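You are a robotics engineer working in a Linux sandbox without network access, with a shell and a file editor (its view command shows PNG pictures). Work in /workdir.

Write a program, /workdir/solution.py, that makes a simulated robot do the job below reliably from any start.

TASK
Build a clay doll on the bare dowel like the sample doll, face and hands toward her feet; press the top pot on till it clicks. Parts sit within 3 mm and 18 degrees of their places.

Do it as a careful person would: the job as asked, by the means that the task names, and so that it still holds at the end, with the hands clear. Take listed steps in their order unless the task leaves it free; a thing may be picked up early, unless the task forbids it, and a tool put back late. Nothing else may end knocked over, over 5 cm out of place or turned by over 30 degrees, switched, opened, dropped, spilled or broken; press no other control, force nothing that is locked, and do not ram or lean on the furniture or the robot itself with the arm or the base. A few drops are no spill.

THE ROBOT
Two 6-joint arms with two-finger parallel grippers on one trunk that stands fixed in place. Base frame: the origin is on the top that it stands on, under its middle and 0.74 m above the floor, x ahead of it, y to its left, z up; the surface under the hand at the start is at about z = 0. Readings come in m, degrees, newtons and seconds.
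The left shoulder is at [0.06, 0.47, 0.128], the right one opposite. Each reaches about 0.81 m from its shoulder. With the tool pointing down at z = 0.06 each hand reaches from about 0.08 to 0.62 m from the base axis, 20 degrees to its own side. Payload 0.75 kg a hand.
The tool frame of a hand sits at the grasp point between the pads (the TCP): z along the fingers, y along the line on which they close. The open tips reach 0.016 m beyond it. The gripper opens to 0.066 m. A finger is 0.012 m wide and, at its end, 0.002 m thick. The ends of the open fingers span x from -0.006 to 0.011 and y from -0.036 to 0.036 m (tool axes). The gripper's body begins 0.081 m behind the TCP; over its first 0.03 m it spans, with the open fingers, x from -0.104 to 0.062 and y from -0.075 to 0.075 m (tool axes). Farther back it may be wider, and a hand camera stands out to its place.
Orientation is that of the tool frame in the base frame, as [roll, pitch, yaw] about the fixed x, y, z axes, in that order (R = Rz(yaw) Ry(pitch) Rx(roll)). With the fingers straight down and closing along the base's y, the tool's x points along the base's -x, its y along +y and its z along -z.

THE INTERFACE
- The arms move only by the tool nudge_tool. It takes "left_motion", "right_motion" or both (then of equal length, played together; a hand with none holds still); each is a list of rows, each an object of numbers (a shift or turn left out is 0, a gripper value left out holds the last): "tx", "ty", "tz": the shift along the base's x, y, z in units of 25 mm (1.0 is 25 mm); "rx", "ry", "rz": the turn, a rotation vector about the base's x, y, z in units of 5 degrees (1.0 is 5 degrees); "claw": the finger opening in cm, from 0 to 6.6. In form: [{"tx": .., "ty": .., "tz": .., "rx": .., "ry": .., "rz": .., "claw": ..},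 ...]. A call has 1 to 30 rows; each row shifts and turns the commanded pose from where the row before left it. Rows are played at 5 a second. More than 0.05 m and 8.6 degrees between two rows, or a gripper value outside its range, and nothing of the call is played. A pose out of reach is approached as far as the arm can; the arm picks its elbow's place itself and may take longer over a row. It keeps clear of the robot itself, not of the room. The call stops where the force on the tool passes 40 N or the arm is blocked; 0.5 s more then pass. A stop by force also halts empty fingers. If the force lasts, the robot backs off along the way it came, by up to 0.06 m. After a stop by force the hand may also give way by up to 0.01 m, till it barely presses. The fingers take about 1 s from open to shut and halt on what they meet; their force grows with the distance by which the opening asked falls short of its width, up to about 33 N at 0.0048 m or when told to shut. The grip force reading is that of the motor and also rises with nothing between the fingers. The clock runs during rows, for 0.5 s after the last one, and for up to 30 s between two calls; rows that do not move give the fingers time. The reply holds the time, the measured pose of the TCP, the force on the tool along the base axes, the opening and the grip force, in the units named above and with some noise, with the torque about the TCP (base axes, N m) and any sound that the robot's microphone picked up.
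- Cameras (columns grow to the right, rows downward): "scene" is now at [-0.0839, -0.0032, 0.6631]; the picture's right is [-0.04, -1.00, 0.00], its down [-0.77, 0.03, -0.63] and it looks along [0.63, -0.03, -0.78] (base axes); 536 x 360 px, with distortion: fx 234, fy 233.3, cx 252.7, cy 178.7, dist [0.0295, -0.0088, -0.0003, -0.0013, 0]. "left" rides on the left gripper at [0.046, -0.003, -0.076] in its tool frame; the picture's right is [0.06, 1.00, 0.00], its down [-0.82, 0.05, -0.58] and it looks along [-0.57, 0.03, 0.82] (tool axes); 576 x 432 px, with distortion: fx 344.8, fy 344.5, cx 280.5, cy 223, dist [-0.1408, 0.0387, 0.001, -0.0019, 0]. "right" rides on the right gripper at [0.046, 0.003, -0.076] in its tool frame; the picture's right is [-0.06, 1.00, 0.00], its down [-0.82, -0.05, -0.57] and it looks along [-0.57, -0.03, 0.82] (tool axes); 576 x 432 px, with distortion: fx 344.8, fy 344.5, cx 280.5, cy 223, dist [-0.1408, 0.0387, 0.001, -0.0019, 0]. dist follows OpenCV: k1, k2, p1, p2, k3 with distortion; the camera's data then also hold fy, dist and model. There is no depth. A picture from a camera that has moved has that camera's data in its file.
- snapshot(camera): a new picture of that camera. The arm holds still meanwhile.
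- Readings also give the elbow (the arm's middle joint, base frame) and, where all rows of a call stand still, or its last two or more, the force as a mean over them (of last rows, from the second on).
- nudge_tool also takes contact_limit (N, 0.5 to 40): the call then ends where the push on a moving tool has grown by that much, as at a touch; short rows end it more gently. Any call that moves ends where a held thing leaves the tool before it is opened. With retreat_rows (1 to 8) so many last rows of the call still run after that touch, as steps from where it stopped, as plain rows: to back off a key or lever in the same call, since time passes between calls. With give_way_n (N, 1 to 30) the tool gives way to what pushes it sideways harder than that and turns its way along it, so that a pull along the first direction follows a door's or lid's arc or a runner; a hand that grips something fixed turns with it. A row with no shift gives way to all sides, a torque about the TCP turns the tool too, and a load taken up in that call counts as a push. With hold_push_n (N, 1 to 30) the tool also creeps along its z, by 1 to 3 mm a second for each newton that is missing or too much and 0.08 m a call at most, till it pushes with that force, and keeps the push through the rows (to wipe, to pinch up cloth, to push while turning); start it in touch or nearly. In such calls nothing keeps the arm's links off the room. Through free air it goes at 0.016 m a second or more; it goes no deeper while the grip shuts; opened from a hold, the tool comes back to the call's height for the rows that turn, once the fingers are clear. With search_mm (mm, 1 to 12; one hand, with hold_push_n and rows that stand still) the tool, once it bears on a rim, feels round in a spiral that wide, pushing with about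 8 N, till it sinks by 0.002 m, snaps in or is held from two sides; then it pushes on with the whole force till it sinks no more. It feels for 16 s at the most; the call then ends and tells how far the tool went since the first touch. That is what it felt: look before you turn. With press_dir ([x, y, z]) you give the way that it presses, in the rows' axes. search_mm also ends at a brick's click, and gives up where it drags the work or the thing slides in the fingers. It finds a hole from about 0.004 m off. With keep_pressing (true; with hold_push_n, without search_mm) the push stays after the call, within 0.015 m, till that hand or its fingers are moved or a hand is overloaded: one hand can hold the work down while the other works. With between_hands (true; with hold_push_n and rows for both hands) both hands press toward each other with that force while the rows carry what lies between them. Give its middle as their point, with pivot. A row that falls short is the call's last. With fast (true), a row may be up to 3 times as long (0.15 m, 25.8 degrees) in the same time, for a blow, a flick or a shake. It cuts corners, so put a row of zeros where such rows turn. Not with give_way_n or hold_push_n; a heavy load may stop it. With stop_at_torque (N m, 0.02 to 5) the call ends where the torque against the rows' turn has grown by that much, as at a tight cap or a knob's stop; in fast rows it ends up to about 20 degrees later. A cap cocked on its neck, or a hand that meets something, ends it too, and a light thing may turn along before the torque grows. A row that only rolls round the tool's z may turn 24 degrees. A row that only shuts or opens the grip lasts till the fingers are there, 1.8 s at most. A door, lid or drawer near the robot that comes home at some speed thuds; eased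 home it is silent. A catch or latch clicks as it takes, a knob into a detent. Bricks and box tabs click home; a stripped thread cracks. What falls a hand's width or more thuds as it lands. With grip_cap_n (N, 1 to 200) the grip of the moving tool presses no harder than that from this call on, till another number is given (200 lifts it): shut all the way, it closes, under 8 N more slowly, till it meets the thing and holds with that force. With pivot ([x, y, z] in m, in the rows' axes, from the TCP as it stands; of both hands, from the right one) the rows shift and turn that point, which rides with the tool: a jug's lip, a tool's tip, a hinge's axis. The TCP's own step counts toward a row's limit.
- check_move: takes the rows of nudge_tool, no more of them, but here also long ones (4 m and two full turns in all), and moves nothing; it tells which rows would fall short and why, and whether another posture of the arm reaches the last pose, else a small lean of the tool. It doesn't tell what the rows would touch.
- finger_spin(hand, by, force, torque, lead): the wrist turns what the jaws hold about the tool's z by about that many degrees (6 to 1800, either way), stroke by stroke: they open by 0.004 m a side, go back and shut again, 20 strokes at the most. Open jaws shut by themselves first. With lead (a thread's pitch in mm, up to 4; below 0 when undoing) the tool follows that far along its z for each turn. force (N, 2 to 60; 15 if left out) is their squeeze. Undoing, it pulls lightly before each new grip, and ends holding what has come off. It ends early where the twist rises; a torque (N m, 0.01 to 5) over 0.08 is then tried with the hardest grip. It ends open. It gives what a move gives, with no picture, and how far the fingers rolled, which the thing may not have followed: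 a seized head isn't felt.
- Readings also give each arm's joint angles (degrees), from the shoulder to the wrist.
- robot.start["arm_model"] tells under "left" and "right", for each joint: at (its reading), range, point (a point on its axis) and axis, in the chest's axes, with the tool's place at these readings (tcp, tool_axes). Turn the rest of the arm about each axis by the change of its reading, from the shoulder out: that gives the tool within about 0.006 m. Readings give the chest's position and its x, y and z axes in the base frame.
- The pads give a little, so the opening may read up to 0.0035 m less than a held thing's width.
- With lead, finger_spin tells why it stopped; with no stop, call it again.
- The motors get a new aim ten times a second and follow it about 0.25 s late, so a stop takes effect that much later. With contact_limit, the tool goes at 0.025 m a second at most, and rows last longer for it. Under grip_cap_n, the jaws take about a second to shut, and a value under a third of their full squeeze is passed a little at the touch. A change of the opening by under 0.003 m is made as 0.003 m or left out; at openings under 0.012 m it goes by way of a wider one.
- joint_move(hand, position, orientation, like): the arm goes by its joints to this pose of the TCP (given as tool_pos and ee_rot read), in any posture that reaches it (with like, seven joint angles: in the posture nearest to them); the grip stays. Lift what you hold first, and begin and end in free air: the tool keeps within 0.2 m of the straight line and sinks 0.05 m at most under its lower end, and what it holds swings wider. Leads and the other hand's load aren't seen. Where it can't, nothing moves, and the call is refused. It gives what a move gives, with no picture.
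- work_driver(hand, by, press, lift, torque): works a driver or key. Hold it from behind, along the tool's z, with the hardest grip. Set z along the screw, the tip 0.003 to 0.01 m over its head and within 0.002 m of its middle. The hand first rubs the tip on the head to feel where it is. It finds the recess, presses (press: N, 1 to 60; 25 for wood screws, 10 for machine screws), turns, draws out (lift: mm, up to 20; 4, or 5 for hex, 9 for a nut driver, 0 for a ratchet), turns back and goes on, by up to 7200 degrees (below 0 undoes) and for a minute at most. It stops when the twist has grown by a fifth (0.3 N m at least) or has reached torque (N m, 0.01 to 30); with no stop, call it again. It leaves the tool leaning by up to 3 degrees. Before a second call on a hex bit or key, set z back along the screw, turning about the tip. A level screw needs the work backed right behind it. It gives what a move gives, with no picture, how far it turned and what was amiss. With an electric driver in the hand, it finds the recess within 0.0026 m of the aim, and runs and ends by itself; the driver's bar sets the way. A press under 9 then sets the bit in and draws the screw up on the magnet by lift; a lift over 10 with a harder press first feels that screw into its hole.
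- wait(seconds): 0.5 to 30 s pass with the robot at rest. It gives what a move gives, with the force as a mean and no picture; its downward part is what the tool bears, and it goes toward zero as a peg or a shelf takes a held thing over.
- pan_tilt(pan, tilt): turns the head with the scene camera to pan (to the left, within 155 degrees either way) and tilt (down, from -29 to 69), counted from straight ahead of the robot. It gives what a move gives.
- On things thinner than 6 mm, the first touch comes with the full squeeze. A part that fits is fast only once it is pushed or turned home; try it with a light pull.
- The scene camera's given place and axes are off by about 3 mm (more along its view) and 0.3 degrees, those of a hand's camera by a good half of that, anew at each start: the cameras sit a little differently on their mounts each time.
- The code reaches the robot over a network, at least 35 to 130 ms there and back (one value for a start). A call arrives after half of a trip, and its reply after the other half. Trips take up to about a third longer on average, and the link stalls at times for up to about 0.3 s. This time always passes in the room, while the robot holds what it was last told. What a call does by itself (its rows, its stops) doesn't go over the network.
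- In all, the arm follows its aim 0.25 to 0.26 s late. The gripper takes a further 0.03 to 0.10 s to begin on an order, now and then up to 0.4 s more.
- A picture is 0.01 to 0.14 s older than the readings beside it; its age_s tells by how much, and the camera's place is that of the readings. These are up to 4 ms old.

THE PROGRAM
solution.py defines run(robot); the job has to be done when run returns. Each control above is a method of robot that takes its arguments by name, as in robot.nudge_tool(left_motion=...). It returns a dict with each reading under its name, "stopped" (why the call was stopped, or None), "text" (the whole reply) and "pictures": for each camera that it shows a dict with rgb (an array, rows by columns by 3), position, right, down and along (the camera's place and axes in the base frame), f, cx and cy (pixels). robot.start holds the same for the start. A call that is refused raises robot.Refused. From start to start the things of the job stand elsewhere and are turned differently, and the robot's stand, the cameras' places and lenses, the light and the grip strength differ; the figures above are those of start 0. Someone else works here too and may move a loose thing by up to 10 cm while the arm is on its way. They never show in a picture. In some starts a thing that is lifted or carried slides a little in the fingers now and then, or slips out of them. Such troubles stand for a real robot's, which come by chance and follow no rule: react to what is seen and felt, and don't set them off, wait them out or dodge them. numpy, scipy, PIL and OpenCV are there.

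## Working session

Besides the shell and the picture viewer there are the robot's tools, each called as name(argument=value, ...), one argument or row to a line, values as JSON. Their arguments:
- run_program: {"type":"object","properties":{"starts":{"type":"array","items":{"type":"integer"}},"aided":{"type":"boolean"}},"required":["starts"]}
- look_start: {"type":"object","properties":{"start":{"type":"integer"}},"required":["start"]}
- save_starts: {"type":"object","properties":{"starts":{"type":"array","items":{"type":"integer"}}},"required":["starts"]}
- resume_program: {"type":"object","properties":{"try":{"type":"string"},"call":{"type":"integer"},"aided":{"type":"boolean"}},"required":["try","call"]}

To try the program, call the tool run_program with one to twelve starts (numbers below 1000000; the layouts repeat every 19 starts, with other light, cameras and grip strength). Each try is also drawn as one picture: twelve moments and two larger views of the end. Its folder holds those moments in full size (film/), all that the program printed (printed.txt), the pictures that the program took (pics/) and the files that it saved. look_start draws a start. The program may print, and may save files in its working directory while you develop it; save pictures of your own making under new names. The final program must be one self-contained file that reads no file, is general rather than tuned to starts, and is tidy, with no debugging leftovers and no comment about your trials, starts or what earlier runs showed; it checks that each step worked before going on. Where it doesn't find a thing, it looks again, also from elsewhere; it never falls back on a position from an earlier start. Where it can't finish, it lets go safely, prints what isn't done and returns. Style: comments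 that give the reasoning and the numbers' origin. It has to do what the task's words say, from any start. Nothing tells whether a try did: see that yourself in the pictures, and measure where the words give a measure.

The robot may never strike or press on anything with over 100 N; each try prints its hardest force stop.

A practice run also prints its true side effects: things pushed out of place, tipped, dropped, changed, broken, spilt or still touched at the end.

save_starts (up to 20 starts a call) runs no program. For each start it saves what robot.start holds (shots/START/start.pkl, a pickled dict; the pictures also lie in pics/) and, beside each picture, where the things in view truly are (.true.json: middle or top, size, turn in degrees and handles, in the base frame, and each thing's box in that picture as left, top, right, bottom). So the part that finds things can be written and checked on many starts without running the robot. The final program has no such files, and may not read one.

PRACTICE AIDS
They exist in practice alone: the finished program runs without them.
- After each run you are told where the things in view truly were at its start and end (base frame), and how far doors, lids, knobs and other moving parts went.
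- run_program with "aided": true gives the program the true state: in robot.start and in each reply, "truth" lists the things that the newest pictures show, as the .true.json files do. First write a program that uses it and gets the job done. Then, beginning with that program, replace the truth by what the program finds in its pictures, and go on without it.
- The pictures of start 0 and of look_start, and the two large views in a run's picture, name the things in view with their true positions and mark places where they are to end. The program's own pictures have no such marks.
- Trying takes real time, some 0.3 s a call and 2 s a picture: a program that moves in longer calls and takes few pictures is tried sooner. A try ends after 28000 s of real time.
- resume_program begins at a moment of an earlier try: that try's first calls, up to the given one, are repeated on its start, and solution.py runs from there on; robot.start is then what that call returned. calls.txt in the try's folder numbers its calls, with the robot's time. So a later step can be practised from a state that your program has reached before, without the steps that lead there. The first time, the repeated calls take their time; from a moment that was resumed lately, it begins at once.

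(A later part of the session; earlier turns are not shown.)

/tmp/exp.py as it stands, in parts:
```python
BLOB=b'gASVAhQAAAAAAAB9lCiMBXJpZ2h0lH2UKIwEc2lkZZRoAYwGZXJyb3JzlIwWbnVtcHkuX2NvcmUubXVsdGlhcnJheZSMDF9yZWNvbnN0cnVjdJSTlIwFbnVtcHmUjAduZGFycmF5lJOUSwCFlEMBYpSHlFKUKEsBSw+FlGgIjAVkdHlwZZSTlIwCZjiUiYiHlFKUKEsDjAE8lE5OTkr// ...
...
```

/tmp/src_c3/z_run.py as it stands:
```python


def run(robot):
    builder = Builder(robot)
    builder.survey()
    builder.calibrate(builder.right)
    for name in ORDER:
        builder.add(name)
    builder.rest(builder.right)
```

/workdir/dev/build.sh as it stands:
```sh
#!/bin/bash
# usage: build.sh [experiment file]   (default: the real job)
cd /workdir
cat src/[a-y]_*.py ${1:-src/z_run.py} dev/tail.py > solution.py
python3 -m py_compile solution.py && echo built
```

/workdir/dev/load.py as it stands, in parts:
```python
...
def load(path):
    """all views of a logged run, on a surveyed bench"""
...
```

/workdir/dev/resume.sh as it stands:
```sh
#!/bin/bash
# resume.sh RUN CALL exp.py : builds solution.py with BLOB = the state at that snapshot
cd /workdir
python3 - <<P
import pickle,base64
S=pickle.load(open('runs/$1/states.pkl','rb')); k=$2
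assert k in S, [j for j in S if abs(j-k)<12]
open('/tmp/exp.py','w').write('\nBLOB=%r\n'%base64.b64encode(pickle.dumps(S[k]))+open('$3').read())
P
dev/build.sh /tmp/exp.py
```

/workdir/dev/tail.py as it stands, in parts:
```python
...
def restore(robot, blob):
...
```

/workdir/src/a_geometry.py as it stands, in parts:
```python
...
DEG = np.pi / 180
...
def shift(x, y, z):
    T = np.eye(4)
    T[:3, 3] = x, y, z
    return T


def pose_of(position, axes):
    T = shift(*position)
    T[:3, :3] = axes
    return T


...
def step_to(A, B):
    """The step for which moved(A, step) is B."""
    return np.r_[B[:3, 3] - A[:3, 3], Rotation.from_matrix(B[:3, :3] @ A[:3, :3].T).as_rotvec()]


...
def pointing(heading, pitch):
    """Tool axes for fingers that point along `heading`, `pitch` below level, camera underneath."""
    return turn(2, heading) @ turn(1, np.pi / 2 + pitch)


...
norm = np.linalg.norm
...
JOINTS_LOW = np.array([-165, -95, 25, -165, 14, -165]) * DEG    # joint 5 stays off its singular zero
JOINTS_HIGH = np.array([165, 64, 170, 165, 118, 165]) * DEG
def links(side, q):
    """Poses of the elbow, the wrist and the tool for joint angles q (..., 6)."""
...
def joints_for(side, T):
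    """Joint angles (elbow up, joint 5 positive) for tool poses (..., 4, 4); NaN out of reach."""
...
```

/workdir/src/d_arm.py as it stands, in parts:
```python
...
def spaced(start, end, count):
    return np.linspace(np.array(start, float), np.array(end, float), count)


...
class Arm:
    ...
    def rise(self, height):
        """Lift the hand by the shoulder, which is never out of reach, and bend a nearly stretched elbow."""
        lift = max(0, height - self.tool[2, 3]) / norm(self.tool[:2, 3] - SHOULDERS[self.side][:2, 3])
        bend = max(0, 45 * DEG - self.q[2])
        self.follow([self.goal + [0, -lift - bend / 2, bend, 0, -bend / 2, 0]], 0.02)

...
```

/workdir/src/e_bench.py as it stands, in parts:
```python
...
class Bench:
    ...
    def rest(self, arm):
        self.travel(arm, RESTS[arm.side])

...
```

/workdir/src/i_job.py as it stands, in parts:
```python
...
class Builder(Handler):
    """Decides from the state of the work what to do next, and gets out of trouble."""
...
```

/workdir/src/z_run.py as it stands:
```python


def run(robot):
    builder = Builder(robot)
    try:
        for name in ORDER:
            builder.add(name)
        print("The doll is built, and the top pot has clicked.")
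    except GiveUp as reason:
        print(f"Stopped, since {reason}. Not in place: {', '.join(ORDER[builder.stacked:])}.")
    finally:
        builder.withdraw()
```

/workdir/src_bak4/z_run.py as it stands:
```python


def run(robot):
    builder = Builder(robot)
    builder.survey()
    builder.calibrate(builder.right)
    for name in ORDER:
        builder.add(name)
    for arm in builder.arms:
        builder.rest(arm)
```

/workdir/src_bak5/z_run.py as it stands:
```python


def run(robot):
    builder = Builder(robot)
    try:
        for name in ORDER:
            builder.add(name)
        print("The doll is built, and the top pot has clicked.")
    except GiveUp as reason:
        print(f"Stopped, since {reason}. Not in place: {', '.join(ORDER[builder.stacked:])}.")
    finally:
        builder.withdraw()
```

```bash
cd /workdir && cat src/c_vision.py; cat dev/lib.py dev/exp8.py
```

```text
# ------------------------------------------------------------------------------------ vision
# Hue and its spread (degrees) and the saturation from which a colour counts, read from pictures
# that were balanced on the grey board.  The bare table has hue 36 and saturation 0.22.
HUES = {"red": (358, 9, 0.30), "orange": (19, 5, 0.55), "tan": (28, 5, 0.34), "wood": (35, 5, 0.24),
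        "gold": (43, 5, 0.32), "yellow": (49, 6, 0.58), "green": (130, 22, 0.26), "teal": (182, 16, 0.26),
        "purple": (270, 22, 0.22)}
SWELL = 0.3                                             # pixels


def ramp(x, start, end):
    return np.clip((x - start) / (end - start), 0, 1)


def likeness(hsv, colour):
    """How well each pixel fits a named colour, from 0 to 1."""
    hue, saturation, value = hsv[..., 0], hsv[..., 1], hsv[..., 2]
    if colour == "black":
        return ramp(value, 0.6, 0.3)
    if colour == "grey":
        return ramp(saturation, 0.18, 0.08) * ramp(value, 0.3, 0.5)
    if colour == "white":
        return ramp(saturation, 0.24, 0.14) * ramp(value, 0.6, 1.6)
    middle, spread, least = HUES[colour]
    off = (hue - middle + 180) % 360 - 180
    return np.exp(-0.5 * (off / spread) ** 2) * ramp(saturation, least - 0.08, least + 0.08)


class View:
    """One undistorted picture, the pose of its camera and the things that stood before it."""

    def __init__(self, picture, tint):
        height, width = picture["rgb"].shape[:2]
        self.f = picture["f"]
        self.size = np.array([width + 80, height + 60])         # room for the straightened corners
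        self.middle = np.array([picture["cx"] + 40, picture["cy"] + 30])
        lens = np.array([[self.f, 0, picture["cx"]], [0, picture.get("fy", self.f), picture["cy"]], [0, 0, 1]])
        ideal = np.array([[self.f, 0, self.middle[0]], [0, self.f, self.middle[1]], [0, 0, 1]])
        u, v = cv2.initUndistortRectifyMap(lens, np.array(picture.get("dist", np.zeros(5))), None, ideal,
                                           tuple(self.size), cv2.CV_32FC1)
        self.inside = (u > 2) & (u < width - 3) & (v > 2) & (v < height - 3)
        self.inside[[0, -1]] = self.inside[:, [0, -1]] = False
        smooth = cv2.GaussianBlur(picture["rgb"].astype(np.float32), (0, 0), 0.6)
        self.rgb = cv2.remap(smooth, u, v, cv2.INTER_CUBIC, borderMode=cv2.BORDER_REPLICATE).clip(1, None)
        self.balance(tint)
        self.told = pose_of(picture["position"], Rotation.from_matrix(
            np.transpose([picture[axis] for axis in ("right", "down", "along")])).as_matrix())
        self.arm, self.q, self.hand, self.things = None, None, None, []
        self.slack, self.give = np.zeros(6), leeway(3, 3, 0.3, 0.3)    # the scene camera's stated error

    def balance(self, tint):
        self.rgb /= np.float32(tint)
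        self.hsv = cv2.cvtColor(self.rgb, cv2.COLOR_RGB2HSV)

    @property
    def pose(self):
        return moved(self.arm.tool_at(self.q) @ self.arm.mount if self.arm else self.told, self.slack)

    def pixels(self, local):
        return self.middle + self.f * local[..., :2] / np.maximum(local[..., 2:], 1e-3)

    def project(self, points):
        return self.pixels(apply(inv(self.pose), points))

    def lookup(self, image, uv, outside):
        u, v = np.moveaxis(np.clip(np.round(uv), 0, self.size - 1).astype(int), -1, 0)
        return np.where(self.inside[v, u], image[v, u], outside)

    def paint(self, things):
        """Draw the things from far to near, and the camera's own fingers over them.

        Returns, for each pixel, the index of the piece that shows there (-1: none), and for each
        piece (thing, piece, corners of its outline in the thing's frame, the same in the camera's).
        """
        to_camera, found = inv(self.pose), []
        placed = [(thing, to_camera @ thing.pose) for thing in things]
        if self.hand and self.hand not in things:
            placed.append((self.hand, inv(self.arm.mount)))
        for thing, T in placed:
            for piece in thing.pieces:
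                centre = T[:3, :3] @ piece.centre + T[:3, 3]
                local = apply(T, piece.points)
                facing = piece.normals is None or (piece.normals @ T[:3, :3].T * local).sum(1) < 0
                ahead = np.flatnonzero((local[:, 2] > 0.01) & facing)
                uv = self.pixels(local[ahead]).astype(np.float32)
                if len(uv) < 3 or (uv.max(0) < 0).any() or (uv.min(0) > self.size).any():
                    continue
                hull = ahead[cv2.convexHull(uv, returnPoints=False)[:, 0]]
                distance = {"board": np.inf, "fingers": 0}.get(thing.name, norm(centre))
                found.append((distance, (thing, piece, piece.points[hull], local[hull])))
        drawn = [entry for _, entry in sorted(found, key=lambda pair: -pair[0])]
        index = np.full(self.inside.shape, -1, np.int16)
        for k, (_, _, _, local) in enumerate(drawn):
            cv2.fillConvexPoly(index, np.round(self.pixels(local) * 8).astype(np.int32), k, shift=3)
        return index, drawn

    def outline(self, index, drawn, k):
        """Points spaced along the visible outline of piece k: model point, pixel, outward normal."""
        thing, piece, corners, local = drawn[k]
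        uv = self.pixels(local)
        sides = np.roll(uv, -1, 0) - uv
        lengths = norm(sides, axis=1) + 1e-9
        run = np.r_[0, np.cumsum(lengths)]
        along = np.arange(1.5, run[-1], np.clip(run[-1] / 60, 3, 7))
        a = np.searchsorted(run, along) - 1
        b, t = (a + 1) % len(uv), ((along - run[a]) / lengths[a])[:, None]
        at, normal = uv[a] + t * sides[a], sides[a, ::-1] * [1, -1] / lengths[a, None]
        t = t * local[a, 2:] / (t * local[a, 2:] + (1 - t) * local[b, 2:])      # perspective
        beyond = self.lookup(index, at + 3 * normal, k + 1)
        shows = (self.lookup(index, at - 1.2 * normal, -1) == k) & (beyond <= k)
        if piece.normals is None:           # solids of one colour run into each other without an edge
            shows &= ~np.isin(beyond, [j for j, (t, p, _, _) in enumerate(drawn) if t is thing and p.colour == piece.colour])
        return (corners[a] + t * (corners[b] - corners[a]))[shows], at[shows], normal[shows]

    def find_edges(self, at, normal, colour, reach):
        """Look along each normal for the sharpest change, preferring one at which `colour` ends.

        Returns the offsets in pixels and a weight for each (0: no edge there).
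        """
        s = np.arange(-reach - 2.5, reach + 2.6, 0.5)
        grid = (at[:, None] + normal[:, None] * s[:, None]).astype(np.float32)
        rgb = cv2.remap(self.rgb, grid[..., 0], grid[..., 1], cv2.INTER_LINEAR, borderMode=cv2.BORDER_REPLICATE)
        like = likeness(cv2.cvtColor(rgb, cv2.COLOR_RGB2HSV), colour)
        ending = np.clip(like[:, :-10] + like[:, 2:-8] - like[:, 8:-2] - like[:, 10:], 0, 2) / 2
        change = norm(rgb[:, 2:] - rgb[:, :-2], axis=2) / (rgb.mean((1, 2))[:, None] + 0.2)
        before, here, after, s = change[:, 3:-5], change[:, 4:-4], change[:, 5:-3], s[5:-5]
        merit = np.sqrt(here) * (ending + 0.2) * np.exp(-0.5 * (s / reach) ** 2)
        merit *= (here >= before) & (here > after) & (here > 0.03)
        best = np.arange(len(at)), merit.argmax(1)
        vertex = 0.25 * (before - after)[best] / np.minimum((before - 2 * here + after)[best], -1e-6)
        weight = (merit[best] > 0) * ramp(here[best], 0.02, 0.12) * (0.4 + 0.6 * ramp(ending[best], 0, 0.5))
        return s[best[1]] + np.clip(vertex, -0.5, 0.5), weight

    def turn_onto(self, things):
        """Turn the camera, by up to 9 degrees, so that the things' bold colours lie where they show."""
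        angles = np.arange(-9, 9.1, 0.5) * DEG
        turns = Rotation.from_rotvec(np.stack(np.meshgrid(angles, angles, angles[::3]), -1).reshape(-1, 3))
        score = 0
        for colour in ("red", "yellow", "teal", "purple", "orange", "green"):
            marks = [apply(t.pose, p.centre[None])[0] for t in things for p in t.pieces
                     if p.colour == colour and p.normals is None and np.ptp(p.points[:, 2]) > 8 * MM]
            blurred = cv2.GaussianBlur(likeness(self.hsv, colour), (0, 0), 10)
            local = apply(inv(self.pose), np.array(marks)) @ turns.as_matrix()
            score = score + self.lookup(blurred, self.pixels(local), 0).sum(1)
        self.slack = self.slack + np.r_[0, 0, 0, self.pose[:3, :3] @ turns[int(np.argmax(score))].as_rotvec()]

    def in_hand(self):
        """The same picture described in the tool frame; the fingers hide nothing that lies between them."""
        view = copy(self)
        view.arm, view.hand, view.told, view.things = None, None, self.arm.mount, []
        view.slack, view.give = np.zeros(6), np.full(6, 1e-6)
        return view

    def sightings(self, wanted, reach):
        """Edges of the wanted things: for each, rows of model point, plane through the camera, weight."""
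        index, drawn = self.paint(self.things)
        rows = {}
        for k, (thing, piece, _, _) in enumerate(drawn):
            if thing in wanted:
                points, at, normal = self.outline(index, drawn, k)
                if len(points):
                    offset, weight = self.find_edges(at, normal, piece.colour, reach)
                    plane = np.c_[normal, -(((at - self.middle) * normal).sum(1) + offset) / self.f]
                    rows.setdefault(thing, []).append(np.c_[points, plane, weight])
        return {thing: np.vstack(found) for thing, found in rows.items()}


def misfit(view, camera, thing, rows):
    """Distances in pixels from model points to their edges, and their gradients in space."""
    points = apply(thing.pose, rows[:, :3])
    rays = points - camera[:3, 3]
    gradient = rows[:, 3:6] @ camera[:3, :3].T * (view.f / (rays @ camera[:3, 2]))[:, None]
    error = (gradient * rays).sum(1)
    return error, gradient - np.outer(error / (rays @ camera[:3, 2]), camera[:3, 2]), points


def adjust(views, things, reaches, arm=None):
    """Move the things, the cameras (within their slack) and an arm's errors till the outlines fit.

    Edges are sought within each of `reaches` pixels in turn.  The fit is Gauss-Newton with Cauchy
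    weights, so that shadows, glare and whatever hides a thing count for little.  Returns for each
    thing the share of its outline that lies within a pixel of an edge.
    """
    column = {key: 6 * k for k, key in enumerate(things + views)}
    last = 6 * len(column)
    give = np.concatenate([key.give for key in column] + ([ARM_GIVE] if arm else []))
    for reach in reaches:
        seen = [(view, view.sightings(things, reach)) for view in views]
        for scale in (reach / 2, reach / 3, reach / 4):
            state = np.concatenate([step_to(t.home, t.pose) for t in things] + [v.slack for v in views]
                                   + ([arm.errors] if arm else []))
            hessian, slope = np.diag(give ** -2.0), state / give ** 2
            tally = {thing: np.array([0, 1e-9]) for thing in things}
            for view, found in seen:
                camera, with_arm = view.pose, arm is not None and view.arm is arm
                sway = arm.camera_sway(view.q) if with_arm else None
                for thing, rows in found.items():
                    error, gradient, points = misfit(view, camera, thing, rows)
                    tally[thing] += np.sum((np.abs(error) < 1) & (rows[:, 6] > 0.2)), len(rows)
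                    by_camera = -np.c_[gradient, np.cross(points - camera[:3, 3], gradient)]
                    J = np.c_[gradient, np.cross(points - thing.pose[:3, 3], gradient), by_camera]
                    used = np.r_[column[thing]:column[thing] + 6, column[view]:column[view] + 6]
                    if with_arm:
                        J, used = np.c_[J, by_camera @ sway], np.r_[used, last:len(give)]
                    # Edges are good to half a pixel, but neighbours err alike: at most 40 count in full.
                    weight = rows[:, 6] / (1 + (error / scale) ** 2) * min(1, 40 / len(rows)) / 0.5 ** 2
                    # Blur and shading swell or shrink a whole outline, which must not pass for distance.
                    common, firmness = J.T @ weight, weight.sum() + 1 / SWELL ** 2
                    hessian[np.ix_(used, used)] += J.T @ (J * weight[:, None]) - np.outer(common, common) / firmness
                    slope[used] += J.T @ (weight * error) - common * (weight @ error) / firmness
            step = -np.linalg.solve(hessian, slope)
            for thing in things:
                thing.pose = moved(thing.pose, step[column[thing]:][:6])
            for view in views:
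                view.slack = view.slack + step[column[view]:][:6]
            if arm:
                arm.errors = arm.errors + step[last:]
    return {thing: good / count for thing, (good, count) in tally.items()}


# --------------------------------------------------------------------------------- detection
GRID = np.stack(np.meshgrid(np.arange(-0.05, 0.70, 0.003), np.arange(-0.55, 0.55, 0.003)), -1).reshape(-1, 2)


def spot_scores(view, colour, points, radius, hidden=None):
    """For each point: how much better a blob of that radius there fits the colour than its surroundings.

    NaN where the point is out of the picture or mostly hidden.
    """
    shows = np.float32(view.inside if hidden is None else view.inside & ~hidden)
    sums = cv2.integral(np.dstack([likeness(view.hsv, colour) * shows, shows]), sdepth=cv2.CV_64F)
    local = apply(inv(view.pose), points)
    uv, size = view.pixels(local) + 0.5, view.f * radius / np.maximum(local[:, 2:], 0.03)

    def box(half):
        (u0, v0), (u1, v1) = (np.clip(np.round(uv + s * half), 0, view.size).astype(int).T for s in (-1, 1))
        return sums[v1, u1] - sums[v0, u1] - sums[v1, u0] + sums[v0, u0]

    inner = box(0.8 * size)
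    outer = box(1.7 * size) - box(1.15 * size)
    score = inner[:, 0] / (inner[:, 1] + 1) - outer[:, 0] / (outer[:, 1] + 1)
    return np.where(inner[:, 1] > 0.5 * (1.6 * size[:, 0]) ** 2, score, np.nan)


def find_board(view):
    """The board's pose: the rectangle of its size beyond whose four sides the colour turns warmer.

    Only the local contrast of wood and grey counts, since daylight and lamps tint the bench unevenly.
    """
    cell, best = 0.005, (-np.inf, None)
    steps = np.arange(-110, 111) * cell
    plan = np.dstack([*np.meshgrid(steps, steps, indexing="ij"), np.zeros((221, 221))])
    warmth = cv2.GaussianBlur(np.log(view.rgb[..., 0] / view.rgb[..., 2]), (0, 0), 1)
    width, length = np.round(BOARD[:2] / cell).astype(int)
    for yaw in np.arange(-90, 90, 1) * DEG:
        frame = shift(0.3, 0, BOARD[2]) @ turn(2, yaw)
        flat, score = view.lookup(warmth, view.project(apply(frame, plan)), np.nan), 0
        for axis, half, side in ((0, width // 2, (length, 1)), (1, length // 2, (1, width))):
            rise = np.nan_to_num(np.roll(flat, -2, axis) - np.roll(flat, 2, axis)).clip(-0.25, 0.25)
            rise = cv2.blur(rise, side) * max(side) ** 0.5
            score += (np.roll(rise, -half, axis) - np.roll(rise, half, axis)) * (norm(plan, axis=-1) < 0.22)
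        if score.max() > best[0]:
            best = score.max(), frame @ shift(*plan.reshape(-1, 3)[score.argmax()]) @ shift(0, 0, -BOARD[2])
    return best[1]


def median_colour(view, points, hidden=None):
    uv = view.project(points)
    shows = view.lookup(view.inside if hidden is None else ~hidden, uv, False)
    u, v = np.round(uv[shows]).astype(int).T
    return np.median(view.rgb[v, u], 0) if len(u) > 20 else None
import pickle,json,os,sys,glob,time
sys.path.insert(0,'/workdir/dev')
for _f in sorted(glob.glob('/workdir/src/[a-y]_*.py')): exec(compile(open(_f).read(),_f,'exec'))
from mont import montage
np.set_printoptions(precision=2,suppress=True,linewidth=200)
TN={'doll skirt':'skirt','doll frill':'frill','doll bodice':'bodice','doll necklace':'necklace','doll head':'head','pot pad':'pad','large water pot':'large pot','small water pot':'small pot','doll stand':'stand','sample doll':'sample','narrow project board':'board'}
def truth(T):
    o={}
    for t in T:
        n=TN.get(t['name'])
        if n is None: continue
        R=turn(2,(t['yaw']-90)*DEG); off={'head':-.0065,'bodice':.0065,'sample':.0025}.get(n,0)
        c=np.array(t['centre'])-R[:3,0]*off; c[2]=t['foot_top_z'][0] if t['tilt']<2 else c[2]-HEIGHTS.get(n,0)/2
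        o[n]=Thing(n,shift(*c)@R,STANDING); o[n].tilt=t['tilt']
    return o
def picture(v,s=1,gamma=.8): return cv2.resize((255*np.clip(v.rgb[:,:,::-1]/2.2,0,1)**gamma).astype('u1'),None,fx=s,fy=s,interpolation=cv2.INTER_CUBIC)
def overlay(v,s=1.5,things=None,crop=None,flip=True,pad=25):
    im=picture(v,s); index,drawn=v.paint(v.things if things is None else things); box=[]
    for k,(t,p,c,l) in enumerate(drawn):
        _,at,n=v.outline(index,drawn,k)
        if crop is not None and (t is crop or t.name==crop): box.append(v.pixels(l))
        for u in at: cv2.circle(im,(int((u[0]+.5)*s*16-8),int((u[1]+.5)*s*16-8)),10,(0,255,0) if p.colour not in('green','teal') else (255,0,255),-1,cv2.LINE_AA,4)
    if crop is not None:
        if not box: return None
        b=np.vstack(box); a=np.clip((b.min(0)-pad)*s,0,None).astype(int); b=np.clip((b.max(0)+pad)*s,0,None).astype(int); im=im[a[1]:b[1],a[0]:b[0]]
        if im.size==0: return None
    return im[::-1,::-1].copy() if flip and v.f>300 else im
class Done(BaseException): pass
class Replay:
    class Refused(Exception): pass
    def __init__(s,path,stop=None):
        s.path=path if path.startswith('runs') else 'runs/'+path; s.log=pickle.load(open(s.path+'/log.pkl','rb')); s.k=0; s.stop=stop; s.truth={}
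        F=sorted((f for f in glob.glob(s.path+'/pics/*.png') if '/000_' not in f),key=lambda f:int(os.path.basename(f).split('_')[0])); s.files={(0,c):f'{s.path}/pics/000_{c}.png' for c in('scene','left','right')}
        s.files.update(zip([(k,c) for k,l in enumerate(s.log) if k for c in l[2].get('pictures',{})],F))
        s.start=s.get(0)
    def get(s,k):
        d=dict(s.log[k][2]); d['pictures']={c:dict(p,rgb=cv2.imread(s.files[k,c])[:,:,::-1]) for c,p in d.get('pictures',{}).items()}
        for t in d.get('truth') or []: s.truth[t['name']]=t
        return d
    def __getattr__(s,n):
        if n.startswith('_'): raise AttributeError(n)
        def f(**k):
            s.k+=1
            if s.k>=len(s.log) or s.k==s.stop: raise Done('end')
            if s.log[s.k][0]!=n: raise Done(f'diverged at {s.k}: {n} for {s.log[s.k][0]}')
            return s.get(s.k)
        return f

def note(*a): pass

def run(robot):
    b = restore(robot, BLOB); arm = b.right; b.threaded = True
    b.let_go(arm)
    for _ in range(4):
        done = b.advance('large pot'); T = REC.truth['large water pot']; print(T['centre'], T['tilt'])
        if done: break
    b.withdraw()
```

```bash
cd /workdir && grep -nE "chose|^[0-9]+ at |gripped|TROUBLE|stock" runs/028_start12/notes.txt | tail -50 | cut -c1-170; python3 - <<'P'
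import pickle,re,collections
for r in ('028_start12','028_start8','028_start11'):
    L=pickle.load(open(f'runs/{r}/log.pkl','rb'))
    c=collections.Counter()
    for k,(n,a,d) in enumerate(L):
        t=d.get('text','')
        first=t.split('\n')[0]
        c[re.sub(r'-?\d+(\.\d+)?','#',first)[:300]]+=1
    print(r)
    for k,v in c.most_common(): print('  ',v,k)
P
```

```text
373:431 stock  [-3.7 0.6 1.5 -0.8 -0.4 0.2]
375:432 chose small pot right 90.00 -26.87
376:434 stock  [-3.3 0.5 2.4 0.1 0.6 0.1]
378:436 stock  [-3.3 -0.3 0.4 -0.6 0.8 0.1]
380:442 at small pot [0.2 0.9 28.4 -0.3 0.3 0.0]
381:443 gripped small pot 0.00
382:443 TROUBLE small pot the fingers missed the small pot
383:448 stock  [1.6 8.3 53.8 0.7 2.1 0.6]
384:449 TROUBLE small pot the right arm was stopped: row 1 steps farther than a row can; nothing moved
385:452 stock  [1.3 -0.6 2.5 -0.1 -0.6 0.1]
386:456 stock  [1.1 -1.2 2.1 0.6 -0.1 -0.1]
387:458 stock  [1.3 -1.4 1.4 0.1 0.7 -0.1]
389:459 chose small pot right 90.00 -8.41
390:461 stock  [1.8 -0.8 3.0 0.4 -0.6 0.1]
392:463 stock  [0.5 -2.2 2.2 -0.2 -0.1 0.3]
394:470 at small pot [1.1 -0.3 39.3 0.1 -0.1 -0.4]
395:471 gripped small pot 0.00
396:471 TROUBLE small pot the fingers missed the small pot
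397:476 TROUBLE small pot the right arm was stopped: row 1 steps farther than a row can; nothing moved
398:480 stock  [1.9 0.6 1.7 0.5 0.3 0.1]
399:484 stock  [0.5 1.4 3.6 -0.2 0.1 0.1]
400:486 stock  [-1.5 2.3 3.1 -0.5 0.5 0.1]
402:487 chose small pot right 90.00 -8.20
403:489 stock  [1.2 1.8 3.9 0.7 -0.1 0.4]
405:491 stock  [-0.9 2.0 2.6 0.1 0.2 0.1]
407:498 at small pot [0.5 0.8 45.4 0.0 0.2 -0.2]
408:499 gripped small pot 0.00
409:499 TROUBLE small pot the fingers missed the small pot
410:504 TROUBLE small pot the right arm was stopped: row 1 steps farther than a row can; nothing moved
411:508 stock  [1.6 1.3 1.0 0.4 0.8 0.1]
412:512 stock  [0.9 1.7 3.0 -0.4 -0.2 -0.1]
413:514 stock  [1.5 1.5 2.1 -0.4 0.3 -0.2]
415:515 chose small pot right 90.00 -2.70
416:517 stock  [2.2 1.1 3.4 0.5 0.2 0.1]
418:519 stock  [1.9 1.4 2.7 -0.4 0.5 0.2]
420:526 at small pot [0.7 0.2 36.4 0.0 0.2 0.3]
421:527 gripped small pot 0.00
422:527 TROUBLE small pot the fingers missed the small pot
423:532 TROUBLE small pot the right arm was stopped: row 1 steps farther than a row can; nothing moved
424:536 stock  [1.6 1.7 0.7 0.6 0.4 0.1]
425:540 stock  [0.4 3.1 3.2 0.0 0.4 0.1]
426:542 stock  [0.6 2.8 1.4 -0.3 1.0 0.1]
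428:543 chose small pot right 90.00 -7.75
429:545 stock  [1.4 3.3 3.6 1.1 0.2 0.1]
431:547 stock  [1.6 2.7 2.2 0.4 0.4 0.1]
433:551 at small pot [0.9 0.8 35.1 -0.2 -0.2 0.0]
434:552 gripped small pot 0.00
435:552 TROUBLE small pot the fingers missed the small pot
436:557 TROUBLE small pot the right arm was stopped: row 1 steps farther than a row can; nothing moved
437:558 stock  [-0.4 3.2 0.6 0.2 -0.2 0.3]
028_start12
   402 time: #
   152 taken
   5 
028_start8
   476 time: #
   186 taken
   1 
028_start11
   406 time: #
   159 taken
```

```bash
cd /workdir && python3 - <<'P'
import pickle,re,collections,numpy as np
L=pickle.load(open('runs/028_start12/log.pkl','rb'))
for k in range(435,449):
    n,a,d=L[k]
    print(k,n,{x:(len(y) if isinstance(y,list) else y) for x,y in a.items()})
    if n=='nudge_tool':
        rows=a['right_motion']; print('   sum',np.round([sum(r.get(c,0) for r in rows)*s for c,s in (('tx',25),('ty',25),('tz',25),('rx',5),('ry',5),('rz',5))],1))
        print('  ',d.get('right_tool_pos'),d.get('right_ee_rot'),d.get('right_contact_force'),d.get('right_joint angles'),d.get('stopped'),d.get('time'))
print(L[441][2]['text'][:2500])
print([k for k in L[441][2]])
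P
```

```text
435 snapshot {'camera': 'right'}
436 nudge_tool {'right_motion': 4}
   sum [ -0.4  -1.1 -27.4  -0.9   0.5  -0.3]
   [0.1291, -0.3585, 0.0746] [177.8, -3.4, -131.4] [1.3, -0.2, 3.3] [54.3, -35.7, 0.0, 152.0, 2.8, 67.0, 4.5] None 664.2
437 snapshot {'camera': 'right'}
438 nudge_tool {'right_motion': 8}
   sum [  1.1  -0.6 -27.4   0.3  -0.8  -0.1]
   [0.1313, -0.3574, 0.0584] [178.0, -2.8, -131.4] [2.4, 0.4, 3.0] [54.3, -33.4, 0.0, 154.2, 2.5, 61.9, 4.5] None 666.0
439 nudge_tool {'right_motion': 5}
   sum [ -0.8  -2.6 -21.4   0.1  -0.4  -0.2]
   [0.1311, -0.3576, 0.0582] [178.1, -2.9, -131.4] [1.6, 1.5, 1.7] [54.3, -33.4, 0.0, 154.2, 2.5, 61.9, 4.5] None 666.8
440 nudge_tool {'right_motion': 3}
   sum [ -2.3  -4.8 -21.9   0.2  -0.4  -0.2]
   [0.131, -0.3577, 0.0581] [178.1, -2.9, -131.4] [1.8, 2.3, 2.4] [54.3, -33.4, 0.0, 154.3, 2.5, 61.9, 4.5] None 667.5
441 nudge_tool {'right_motion': 2}
   sum [ 0.5  0.1 -0.   0.  -0.2  0. ]
   [0.1309, -0.3579, 0.058] [178.1, -2.9, -131.4] [1.4, 0.9, 2.2] [54.3, -33.4, 0.0, 154.3, 2.5, 61.9, 4.5] None 668.5
442 nudge_tool {'right_motion': 2}
   sum [ 0.6  0.2 -0.   0.1 -0.2  0. ]
   [0.1312, -0.3577, 0.0575] [178.1, -2.9, -131.4] [-0.4, 0.6, 2.9] [54.3, -33.3, 0.0, 154.3, 2.5, 61.8, 4.5] None 669.5
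443 nudge_tool {'right_motion': 1}
   sum [0 0 0 0 0 0]
   [0.1315, -0.3581, 0.0569] [178.4, -2.7, -131.4] [2.7, -0.9, 0.8] [54.6, -33.4, 0.0, 154.5, 2.2, 61.5, 4.9] None 670.8
444 nudge_tool {'right_motion': 4}
   sum [0. 0. 0. 0. 0. 0.]
   [0.1314, -0.3582, 0.0568] [178.4, -2.8, -131.4] [2.6, 1.2, 1.7] [54.6, -33.4, 0.0, 154.5, 2.1, 61.5, 4.9] None 672.2
445 nudge_tool {'right_motion': 1}
   sum [0 0 0 0 0 0]
   [0.1312, -0.3582, 0.0567] [178.2, -2.8, -131.4] [-0.2, 2.7, 1.0] [54.3, -33.4, 0.0, 154.5, 2.4, 61.5, 4.5] None 673.5
446 nudge_tool {'right_motion': 12}
   sum [11.5 18.4 88.8  1.4 -0.6  0.7]
   [0.1411, -0.3439, 0.1407] [177.8, -2.4, -130.8] [-0.5, -1.0, -3.3] [54.1, -37.7, 0.0, 139.6, 2.4, 80.4, 4.4] None 676.5
447 nudge_tool {'left_motion': 4}Traceback (most recent call last):
  File "<stdin>", line 7, in <module>
KeyError: 'right_motion'
```

```bash
cd /workdir && ls runs/028_start12/ | grep -v jpg; ls runs/028_start12/*.jpg | tail -12; ls runs/028_start12/film
```

```text
calls.txt
dump.pkl
film
film.png
log.pkl
notes.txt
pics
printed.txt
solution.py
states.pkl
runs/028_start12/n487_posed_smallpot0.jpg
runs/028_start12/n487_posed_smallpot1.jpg
runs/028_start12/n490_near_smallpot0.jpg
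runs/028_start12/n492_near_smallpot0.jpg
runs/028_start12/n515_posed_smallpot0.jpg
runs/028_start12/n515_posed_smallpot1.jpg
runs/028_start12/n518_near_smallpot0.jpg
runs/028_start12/n520_near_smallpot0.jpg
runs/028_start12/n543_posed_smallpot0.jpg
runs/028_start12/n543_posed_smallpot1.jpg
runs/028_start12/n546_near_smallpot0.jpg
runs/028_start12/n548_near_smallpot0.jpg
00_0s.png
01_49s.png
02_94s.png
03_144s.png
04_223s.png
05_342s.png
06_450s.png
07_547s.png
08_650s.png
09_723s.png
10_766s.png
11_838s.png
```

```bash
cd /workdir && python3 - <<'P'
import pickle,re,collections,numpy as np
L=pickle.load(open('runs/028_start12/log.pkl','rb'))
print(L[441][2]['text'][:1500])
print([k for k in L[441][2]])
for j in L[0][2]['arm_model']['right'].items(): print(j)
for k in (470,498,526,551):
    d=L[k][2]; print(d.get('right_tool_pos'),d.get('right_ee_rot'),d.get('right_joint angles'))
for r,pat in (('028_start8','large pot'),('028_start11','pad')):
    L=pickle.load(open(f'runs/{r}/log.pkl','rb'))
    for line in open(f'runs/{r}/notes.txt'):
        if re.match(r'\d+ at '+pat,line):
            k=int(line.split()[0]); d=L[k][2]; s='right' if 'right_motion' in L[k][1] else 'left'
            print(r,line.strip(),s,d.get(s+'_tool_pos'),d.get(s+'_ee_rot'),d.get(s+'_joint angles'),d.get(s+'_contact_force'))
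P
```

```text
time: 668.5
left_tool_pos: [0.2976, 0.5009, 0.2987]
left_ee_rot: [180.0, 20.1, -179.9]
left_contact_force: [0.0, -0.2, 1.2]
left_torque: [0.0, -0.01, 0.0]
left_grip_width: 0.066
left_gripper_force: 0.0
left_joint angles: [-10.4, -34.0, 0.0, 109.3, 3.6, 84.9, -10.0]
left_elbow: [-0.0561, 0.4489, 0.4099]
right_tool_pos: [0.1309, -0.3579, 0.058]
right_ee_rot: [178.1, -2.9, -131.4]
right_contact_force: [1.4, 0.9, 2.2]
right_torque: [0.01, 0.04, 0.02]
right_grip_width: 0.05
right_gripper_force: 0.2
right_joint angles: [54.3, -33.4, 0.0, 154.3, 2.5, 61.9, 4.5]
right_elbow: [-0.0069, -0.564, 0.4109]
right joints allow a turn about the tool's z of: [0.0, -30.0]
chest position: [0.0, -0.0001, 0.1279]
chest axes: [[1.0, 0.0, 0.0], [0.0, 1.0, 0.0], [0.0, 0.0, 1.0]]
head pan, tilt: [-0.1, 58.1]
['stopped', 'text', 'time', 'left_tool_pos', 'left_ee_rot', 'left_contact_force', 'left_torque', 'left_grip_width', 'left_gripper_force', 'left_joint angles', 'left_elbow', 'right_tool_pos', 'right_ee_rot', 'right_contact_force', 'right_torque', 'right_grip_width', 'right_gripper_force', 'right_joint angles', 'right_elbow', "right joints allow a turn about the tool's z of", 'chest position', 'chest axes', 'head pan, tilt', 'truth', 'pictures']
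('at', [11.94, -5.92, 0.0, 81.33, -0.01, 105.76, 11.68])
('range', [[-175.0, 175.0], [-104.0, 70.0], [0.0, 0.0], [2.0, 178.0], [-175.0, 175.0], [-105.0, 126.0], [-175.0, 175.0]])
('point', [[0.06, -0.47, -0.048], [0.06, -0.47, 0.0], [0.06, -0.47, 0.0], [0.0877, -0.4641, 0.3046], [0.2771, -0.4241, 0.3549], [0.3717, -0.404, 0.3801], [0.3696, -0.4045, 0.2754]])
('axis', [[0.0, 0.0, 1.0], [-0.207, 0.9783, 0.0], [0.0, 0.0, 0.0], [-0.207, 0.9783, 0.0], [0.9468, 0.2003, 0.2518], [-0.2069, 0.9784, -0.0001], [-0.0201, -0.0044, -0.9998]])
('slides', [False, False, False, False, False, False, False])
('tcp', [0.3678, -0.4049, 0.1804])
('tool_axes', [[-0.9998, -0.0037, 0.0193], [-0.0038, 1.0, -0.0043], [-0.0193, -0.0044, -0.9998]])
[0.132, -0.3584, 0.0684] [178.2, -2.4, -134.2] [54.0, -35.5, 0.0, 153.1, 2.4, 64.6, 7.1]
[0.1313, -0.3573, 0.0745] [178.1, -2.7, -136.1] [54.2, -36.0, 0.0, 152.1, 2.6, 66.3, 9.2]
[0.1316, -0.3581, 0.0656] [178.0, -2.6, -133.4] [54.0, -34.9, 0.0, 153.4, 2.6, 63.9, 6.2]
[0.1317, -0.3576, 0.0642] [178.4, -2.5, -133.0] [54.6, -34.7, 0.0, 153.6, 2.2, 63.4, 6.5]
028_start8 406 at large pot [4.8 -7.3 12.2 0.4 -0.0 0.1] right [0.0954, 0.0044, 0.035] [175.1, 41.0, -76.9] [76.9, 17.5, 0.0, 117.1, 67.5, 23.3, -86.8] [0.8, -3.7, 2.8]
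028_start8 431 at large pot [9.4 -23.1 15.0 -1.0 -0.7 0.0] right [0.098, 0.0055, 0.0394] [175.1, 49.1, -82.8] [77.3, 16.6, 0.0, 123.1, 105.5, 20.5, -120.3] [1.1, -1.3, -0.4]
028_start8 459 at large pot [7.5 -5.5 16.7 -1.1 -1.3 0.0] right [0.0888, 0.0211, 0.0379] [177.0, 8.6, -33.4] [83.0, 32.1, 0.0, 80.5, 9.9, 66.6, -67.8] [0.6, -3.5, 0.8]
028_start8 487 at large pot [-0.2 -0.3 -0.5 0.1 -0.0 0.0] right [0.2868, -0.1546, 0.0308] [-178.5, 40.4, 95.5] [63.7, 38.3, 0.0, 80.4, -18.7, 97.5, 152.4] [4.6, 10.0, -2.2]
028_start11 340 at pad [6.8 -6.8 16.9 -1.2 -1.4 0.1] right [0.0818, 0.0443, 0.0328] [-178.7, 6.0, -35.0] [85.9, 34.9, 0.0, 76.4, 4.9, 64.7, -61.1] [1.1, -3.0, 1.2]
028_start11 364 at pad [0.1 0.7 0.5 -0.3 -0.1 0.0] left [0.0779, 0.0537, 0.0195] [180.0, 49.9, 109.3] [96.8, 12.6, 0.0, 137.3, -128.9, 25.5, 149.3] [-0.3, 5.6, 3.8]
```

```bash
cd /workdir && cat > dev/exp9.py <<'P'

def run(robot):
    b = restore(robot, BLOB); arm = b.right
    d = robot.check_move(right_motion=[{"tz": -0.4}] * 5)
    print({k: v for k, v in d.items() if k not in ('truth',) and not k.startswith(('left', 'chest'))})
    def chk(T):
        step = step_to(arm.command, T) / np.repeat([0.025, 5 * DEG], 3)
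        try: print(robot.check_move(right_motion=[dict(zip(("tx", "ty", "tz", "rx", "ry", "rz"), map(float, step)))])['text'][:600])
        except robot.Refused as e: print('refused', e)
    def P(p, r): return pose_of(p, Rotation.from_euler('xyz', r, degrees=True).as_matrix())
    chk(P([0.0818, 0.0443, 0.0328], [-178.7, 6.0, -35.0]))
    chk(P([0.075, 0.051, 0.016], [-178.7, 6.0, -35.0]))
    chk(P([0.09, 0.012, 0.022], [175.1, 41.0, -76.9]))
    chk(P([0.3, -0.2, 0.022], [180, 0, 180]))
P
dev/resume.sh 028_start12 437 dev/exp9.py
```

```text
built
```

resume_program(
  try="028_start12",
  call=437,
  aided=true,
)

```text
start 12: the program ran to its end; ended at 664 s after 5 calls; force stops 0; side effects: none; picture: runs/031_start12/film.png
truly, at the start (base frame, m): doll skirt middle [0.372, -0.257, 0.017], turned -21.0 degrees; doll frill middle [0.201, 0.066, 0.023], turned 65.0 degrees; doll bodice middle [0.145, -0.266, 0.027], turned -113.0 degrees; doll necklace middle [0.106, -0.059, 0.005], turned 113.0 degrees; doll head middle [0.306, -0.059, 0.027], turned 135.0 degrees; pot pad middle [0.246, -0.215, 0.014], turned -32.0 degrees; large water pot middle [0.164, -0.16, 0.025], turned 33.0 degrees; small water pot middle [0.131, -0.357, 0.022], turned -106.0 degrees; sample doll middle [0.188, 0.165, 0.122], turned 90.0 degrees
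truly, at the end (base frame, m): doll skirt middle [0.184, -0.068, 0.042], turned -143.0 degrees; doll frill middle [0.184, -0.068, 0.073], turned -45.0 degrees; doll bodice middle [0.19, -0.067, 0.105], turned 96.0 degrees; doll head middle [0.178, -0.068, 0.15], turned 96.0 degrees; large water pot middle [0.184, -0.068, 0.193], turned 58.0 degrees; small water pot middle [0.131, -0.357, 0.022], turned -106.0 degrees; doll stand middle [0.184, -0.068, 0.115], turned 91.0 degrees; narrow project board middle [0.225, -0.07, 0.005], turned 90.0 degrees; sample doll middle [0.188, 0.165, 0.122], turned 90.0 degrees
{'stopped': None, 'text': "right hand would fall short: row 1, 2, 3, 4, 5 (row 1: the arm would meet the robot's body; short by 0.007 m and 0.0 degrees; no clear posture reaches the last pose from here; it does with the tool turned by [-15.0, -1.0, 1.0] degrees about the base axes)", 'right hand would fall short': "row 1, 2, 3, 4, 5 (row 1: the arm would meet the robot's body; short by 0.007 m and 0.0 degrees; no clear posture reaches the last pose from here; it does with the tool turned by [-15.0, -1.0, 1.0] degrees about the base axes)", 'pictures': {}}
right hand would fall short: row 1 (row 1: the arm would meet the robot's body; short by 0.046 m and 11.0 degrees; no clear posture reaches the last pose from here; it does with the tool turned by [-15.0, -3.0, 1.0] degrees about the base axes)
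right hand would fall short: row 1 (row 1: the arm would meet the robot's body; short by 0.074 m and 17.0 degrees; no clear posture reaches the last pose from here; it does with the tool turned by [-5.0, 29.0, 2.0] degrees about the base axes)
right hand would fall short: row 1 (row 1: the arm would meet the robot's body; short by 0.018 m and 3.0 degrees; no clear posture reaches the last pose from here; it does with the tool turned by [-12.0, 5.0, 8.0] degrees about the base axes)
every row is in reach
calls 6 cpu 0
```

```bash
cd /workdir && cat > dev/exp10.py <<'P'

def run(robot):
    b = Builder(robot); rng = np.random.default_rng(1); out = []
    for arm in b.arms: arm.rise(0.29)
    for arm in b.arms: b.rest(arm)
    t0 = _time.time()
    for n in range(100000):
        if len(out) >= 900 or _time.time() - t0 > 500: break
        arm = b.arms[int(rng.random() < 0.2)]; s = -1 if arm is b.right else 1
        if rng.random() < 0.55: c = np.array([-0.02, 0]); r = rng.uniform(0.07, 0.2); a = rng.uniform(-90, 90) * DEG
        else: c = np.array([0.06, 0.47 * s]); r = rng.uniform(0.1, 0.24); a = rng.uniform(-120, 120) * DEG
        p = c + r * np.array([np.cos(a), np.sin(a)])
        if abs(p[1]) > 0.5: continue
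        T = shift(*p, 0.01) @ pointing(rng.uniform(-np.pi, np.pi), rng.uniform(32, 90) * DEG)
        # approach sideways, away from the fixture, and from above
        away = np.r_[np.cos(a), np.sin(a), rng.uniform(0, 1.5)]; away /= norm(away)
        line = np.array([shift(*away * d) @ T for d in np.linspace(0.115, 0, 24)])
        q = joints_for(arm.side, line)
        if not ((q > JOINTS_LOW) & (q < JOINTS_HIGH)).all() or np.abs(np.diff(q, axis=0)).max() > 0.3: continue
        poses = list(links(arm.side, spaced(arm.q, q[0], 7)[1:])[2]) + list(line)
        rows, last = [], arm.command
        for P in poses:
            step = step_to(last, P) / np.repeat([0.025, 5 * DEG], 3); last = P
            rows.append(dict(zip(("tx", "ty", "tz", "rx", "ry", "rz"), map(float, step))))
        try: text = robot._r.check_move(**{arm.side + '_motion': rows})['text']
        except robot.Refused as e: text = 'refused ' + str(e)
        out.append((arm.side, q, text))
    _pickle.dump(out, open('probe.pkl', 'wb')); print(len(out), _time.time() - t0)
P
dev/build.sh dev/exp10.py
```

```text
built
```

run_program(
  starts=[12],
  aided=true,
)

```text
start 12: the program ran to its end; ended at 46 s after 904 calls; force stops 0; side effects: none; picture: runs/032_start12/film.png
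truly, at the start (base frame, m): doll skirt middle [0.372, -0.257, 0.017], turned -21.0 degrees; doll frill middle [0.201, 0.066, 0.023], turned 65.0 degrees; doll bodice middle [0.145, -0.266, 0.027], turned -113.0 degrees; doll necklace middle [0.106, -0.059, 0.005], turned 113.0 degrees; doll head middle [0.306, -0.059, 0.027], turned 135.0 degrees; pot pad middle [0.246, -0.215, 0.014], turned -32.0 degrees; large water pot middle [0.164, -0.16, 0.025], turned 33.0 degrees; small water pot middle [0.131, -0.357, 0.022], turned -106.0 degrees; sample doll middle [0.188, 0.165, 0.122], turned 90.0 degrees
truly, at the end (base frame, m): doll skirt middle [0.372, -0.257, 0.017], turned -21.0 degrees; doll frill middle [0.201, 0.066, 0.023], turned 65.0 degrees; doll bodice middle [0.145, -0.266, 0.027], turned -113.0 degrees; doll necklace middle [0.106, -0.059, 0.005], turned 113.0 degrees; doll head middle [0.306, -0.059, 0.027], turned 135.0 degrees; pot pad middle [0.246, -0.215, 0.014], turned -32.0 degrees; large water pot middle [0.164, -0.16, 0.025], turned 33.0 degrees; small water pot middle [0.131, -0.357, 0.022], turned -106.0 degrees; sample doll middle [0.188, 0.165, 0.122], turned 90.0 degrees
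900 113.89311790466309
calls 5 cpu 3
```

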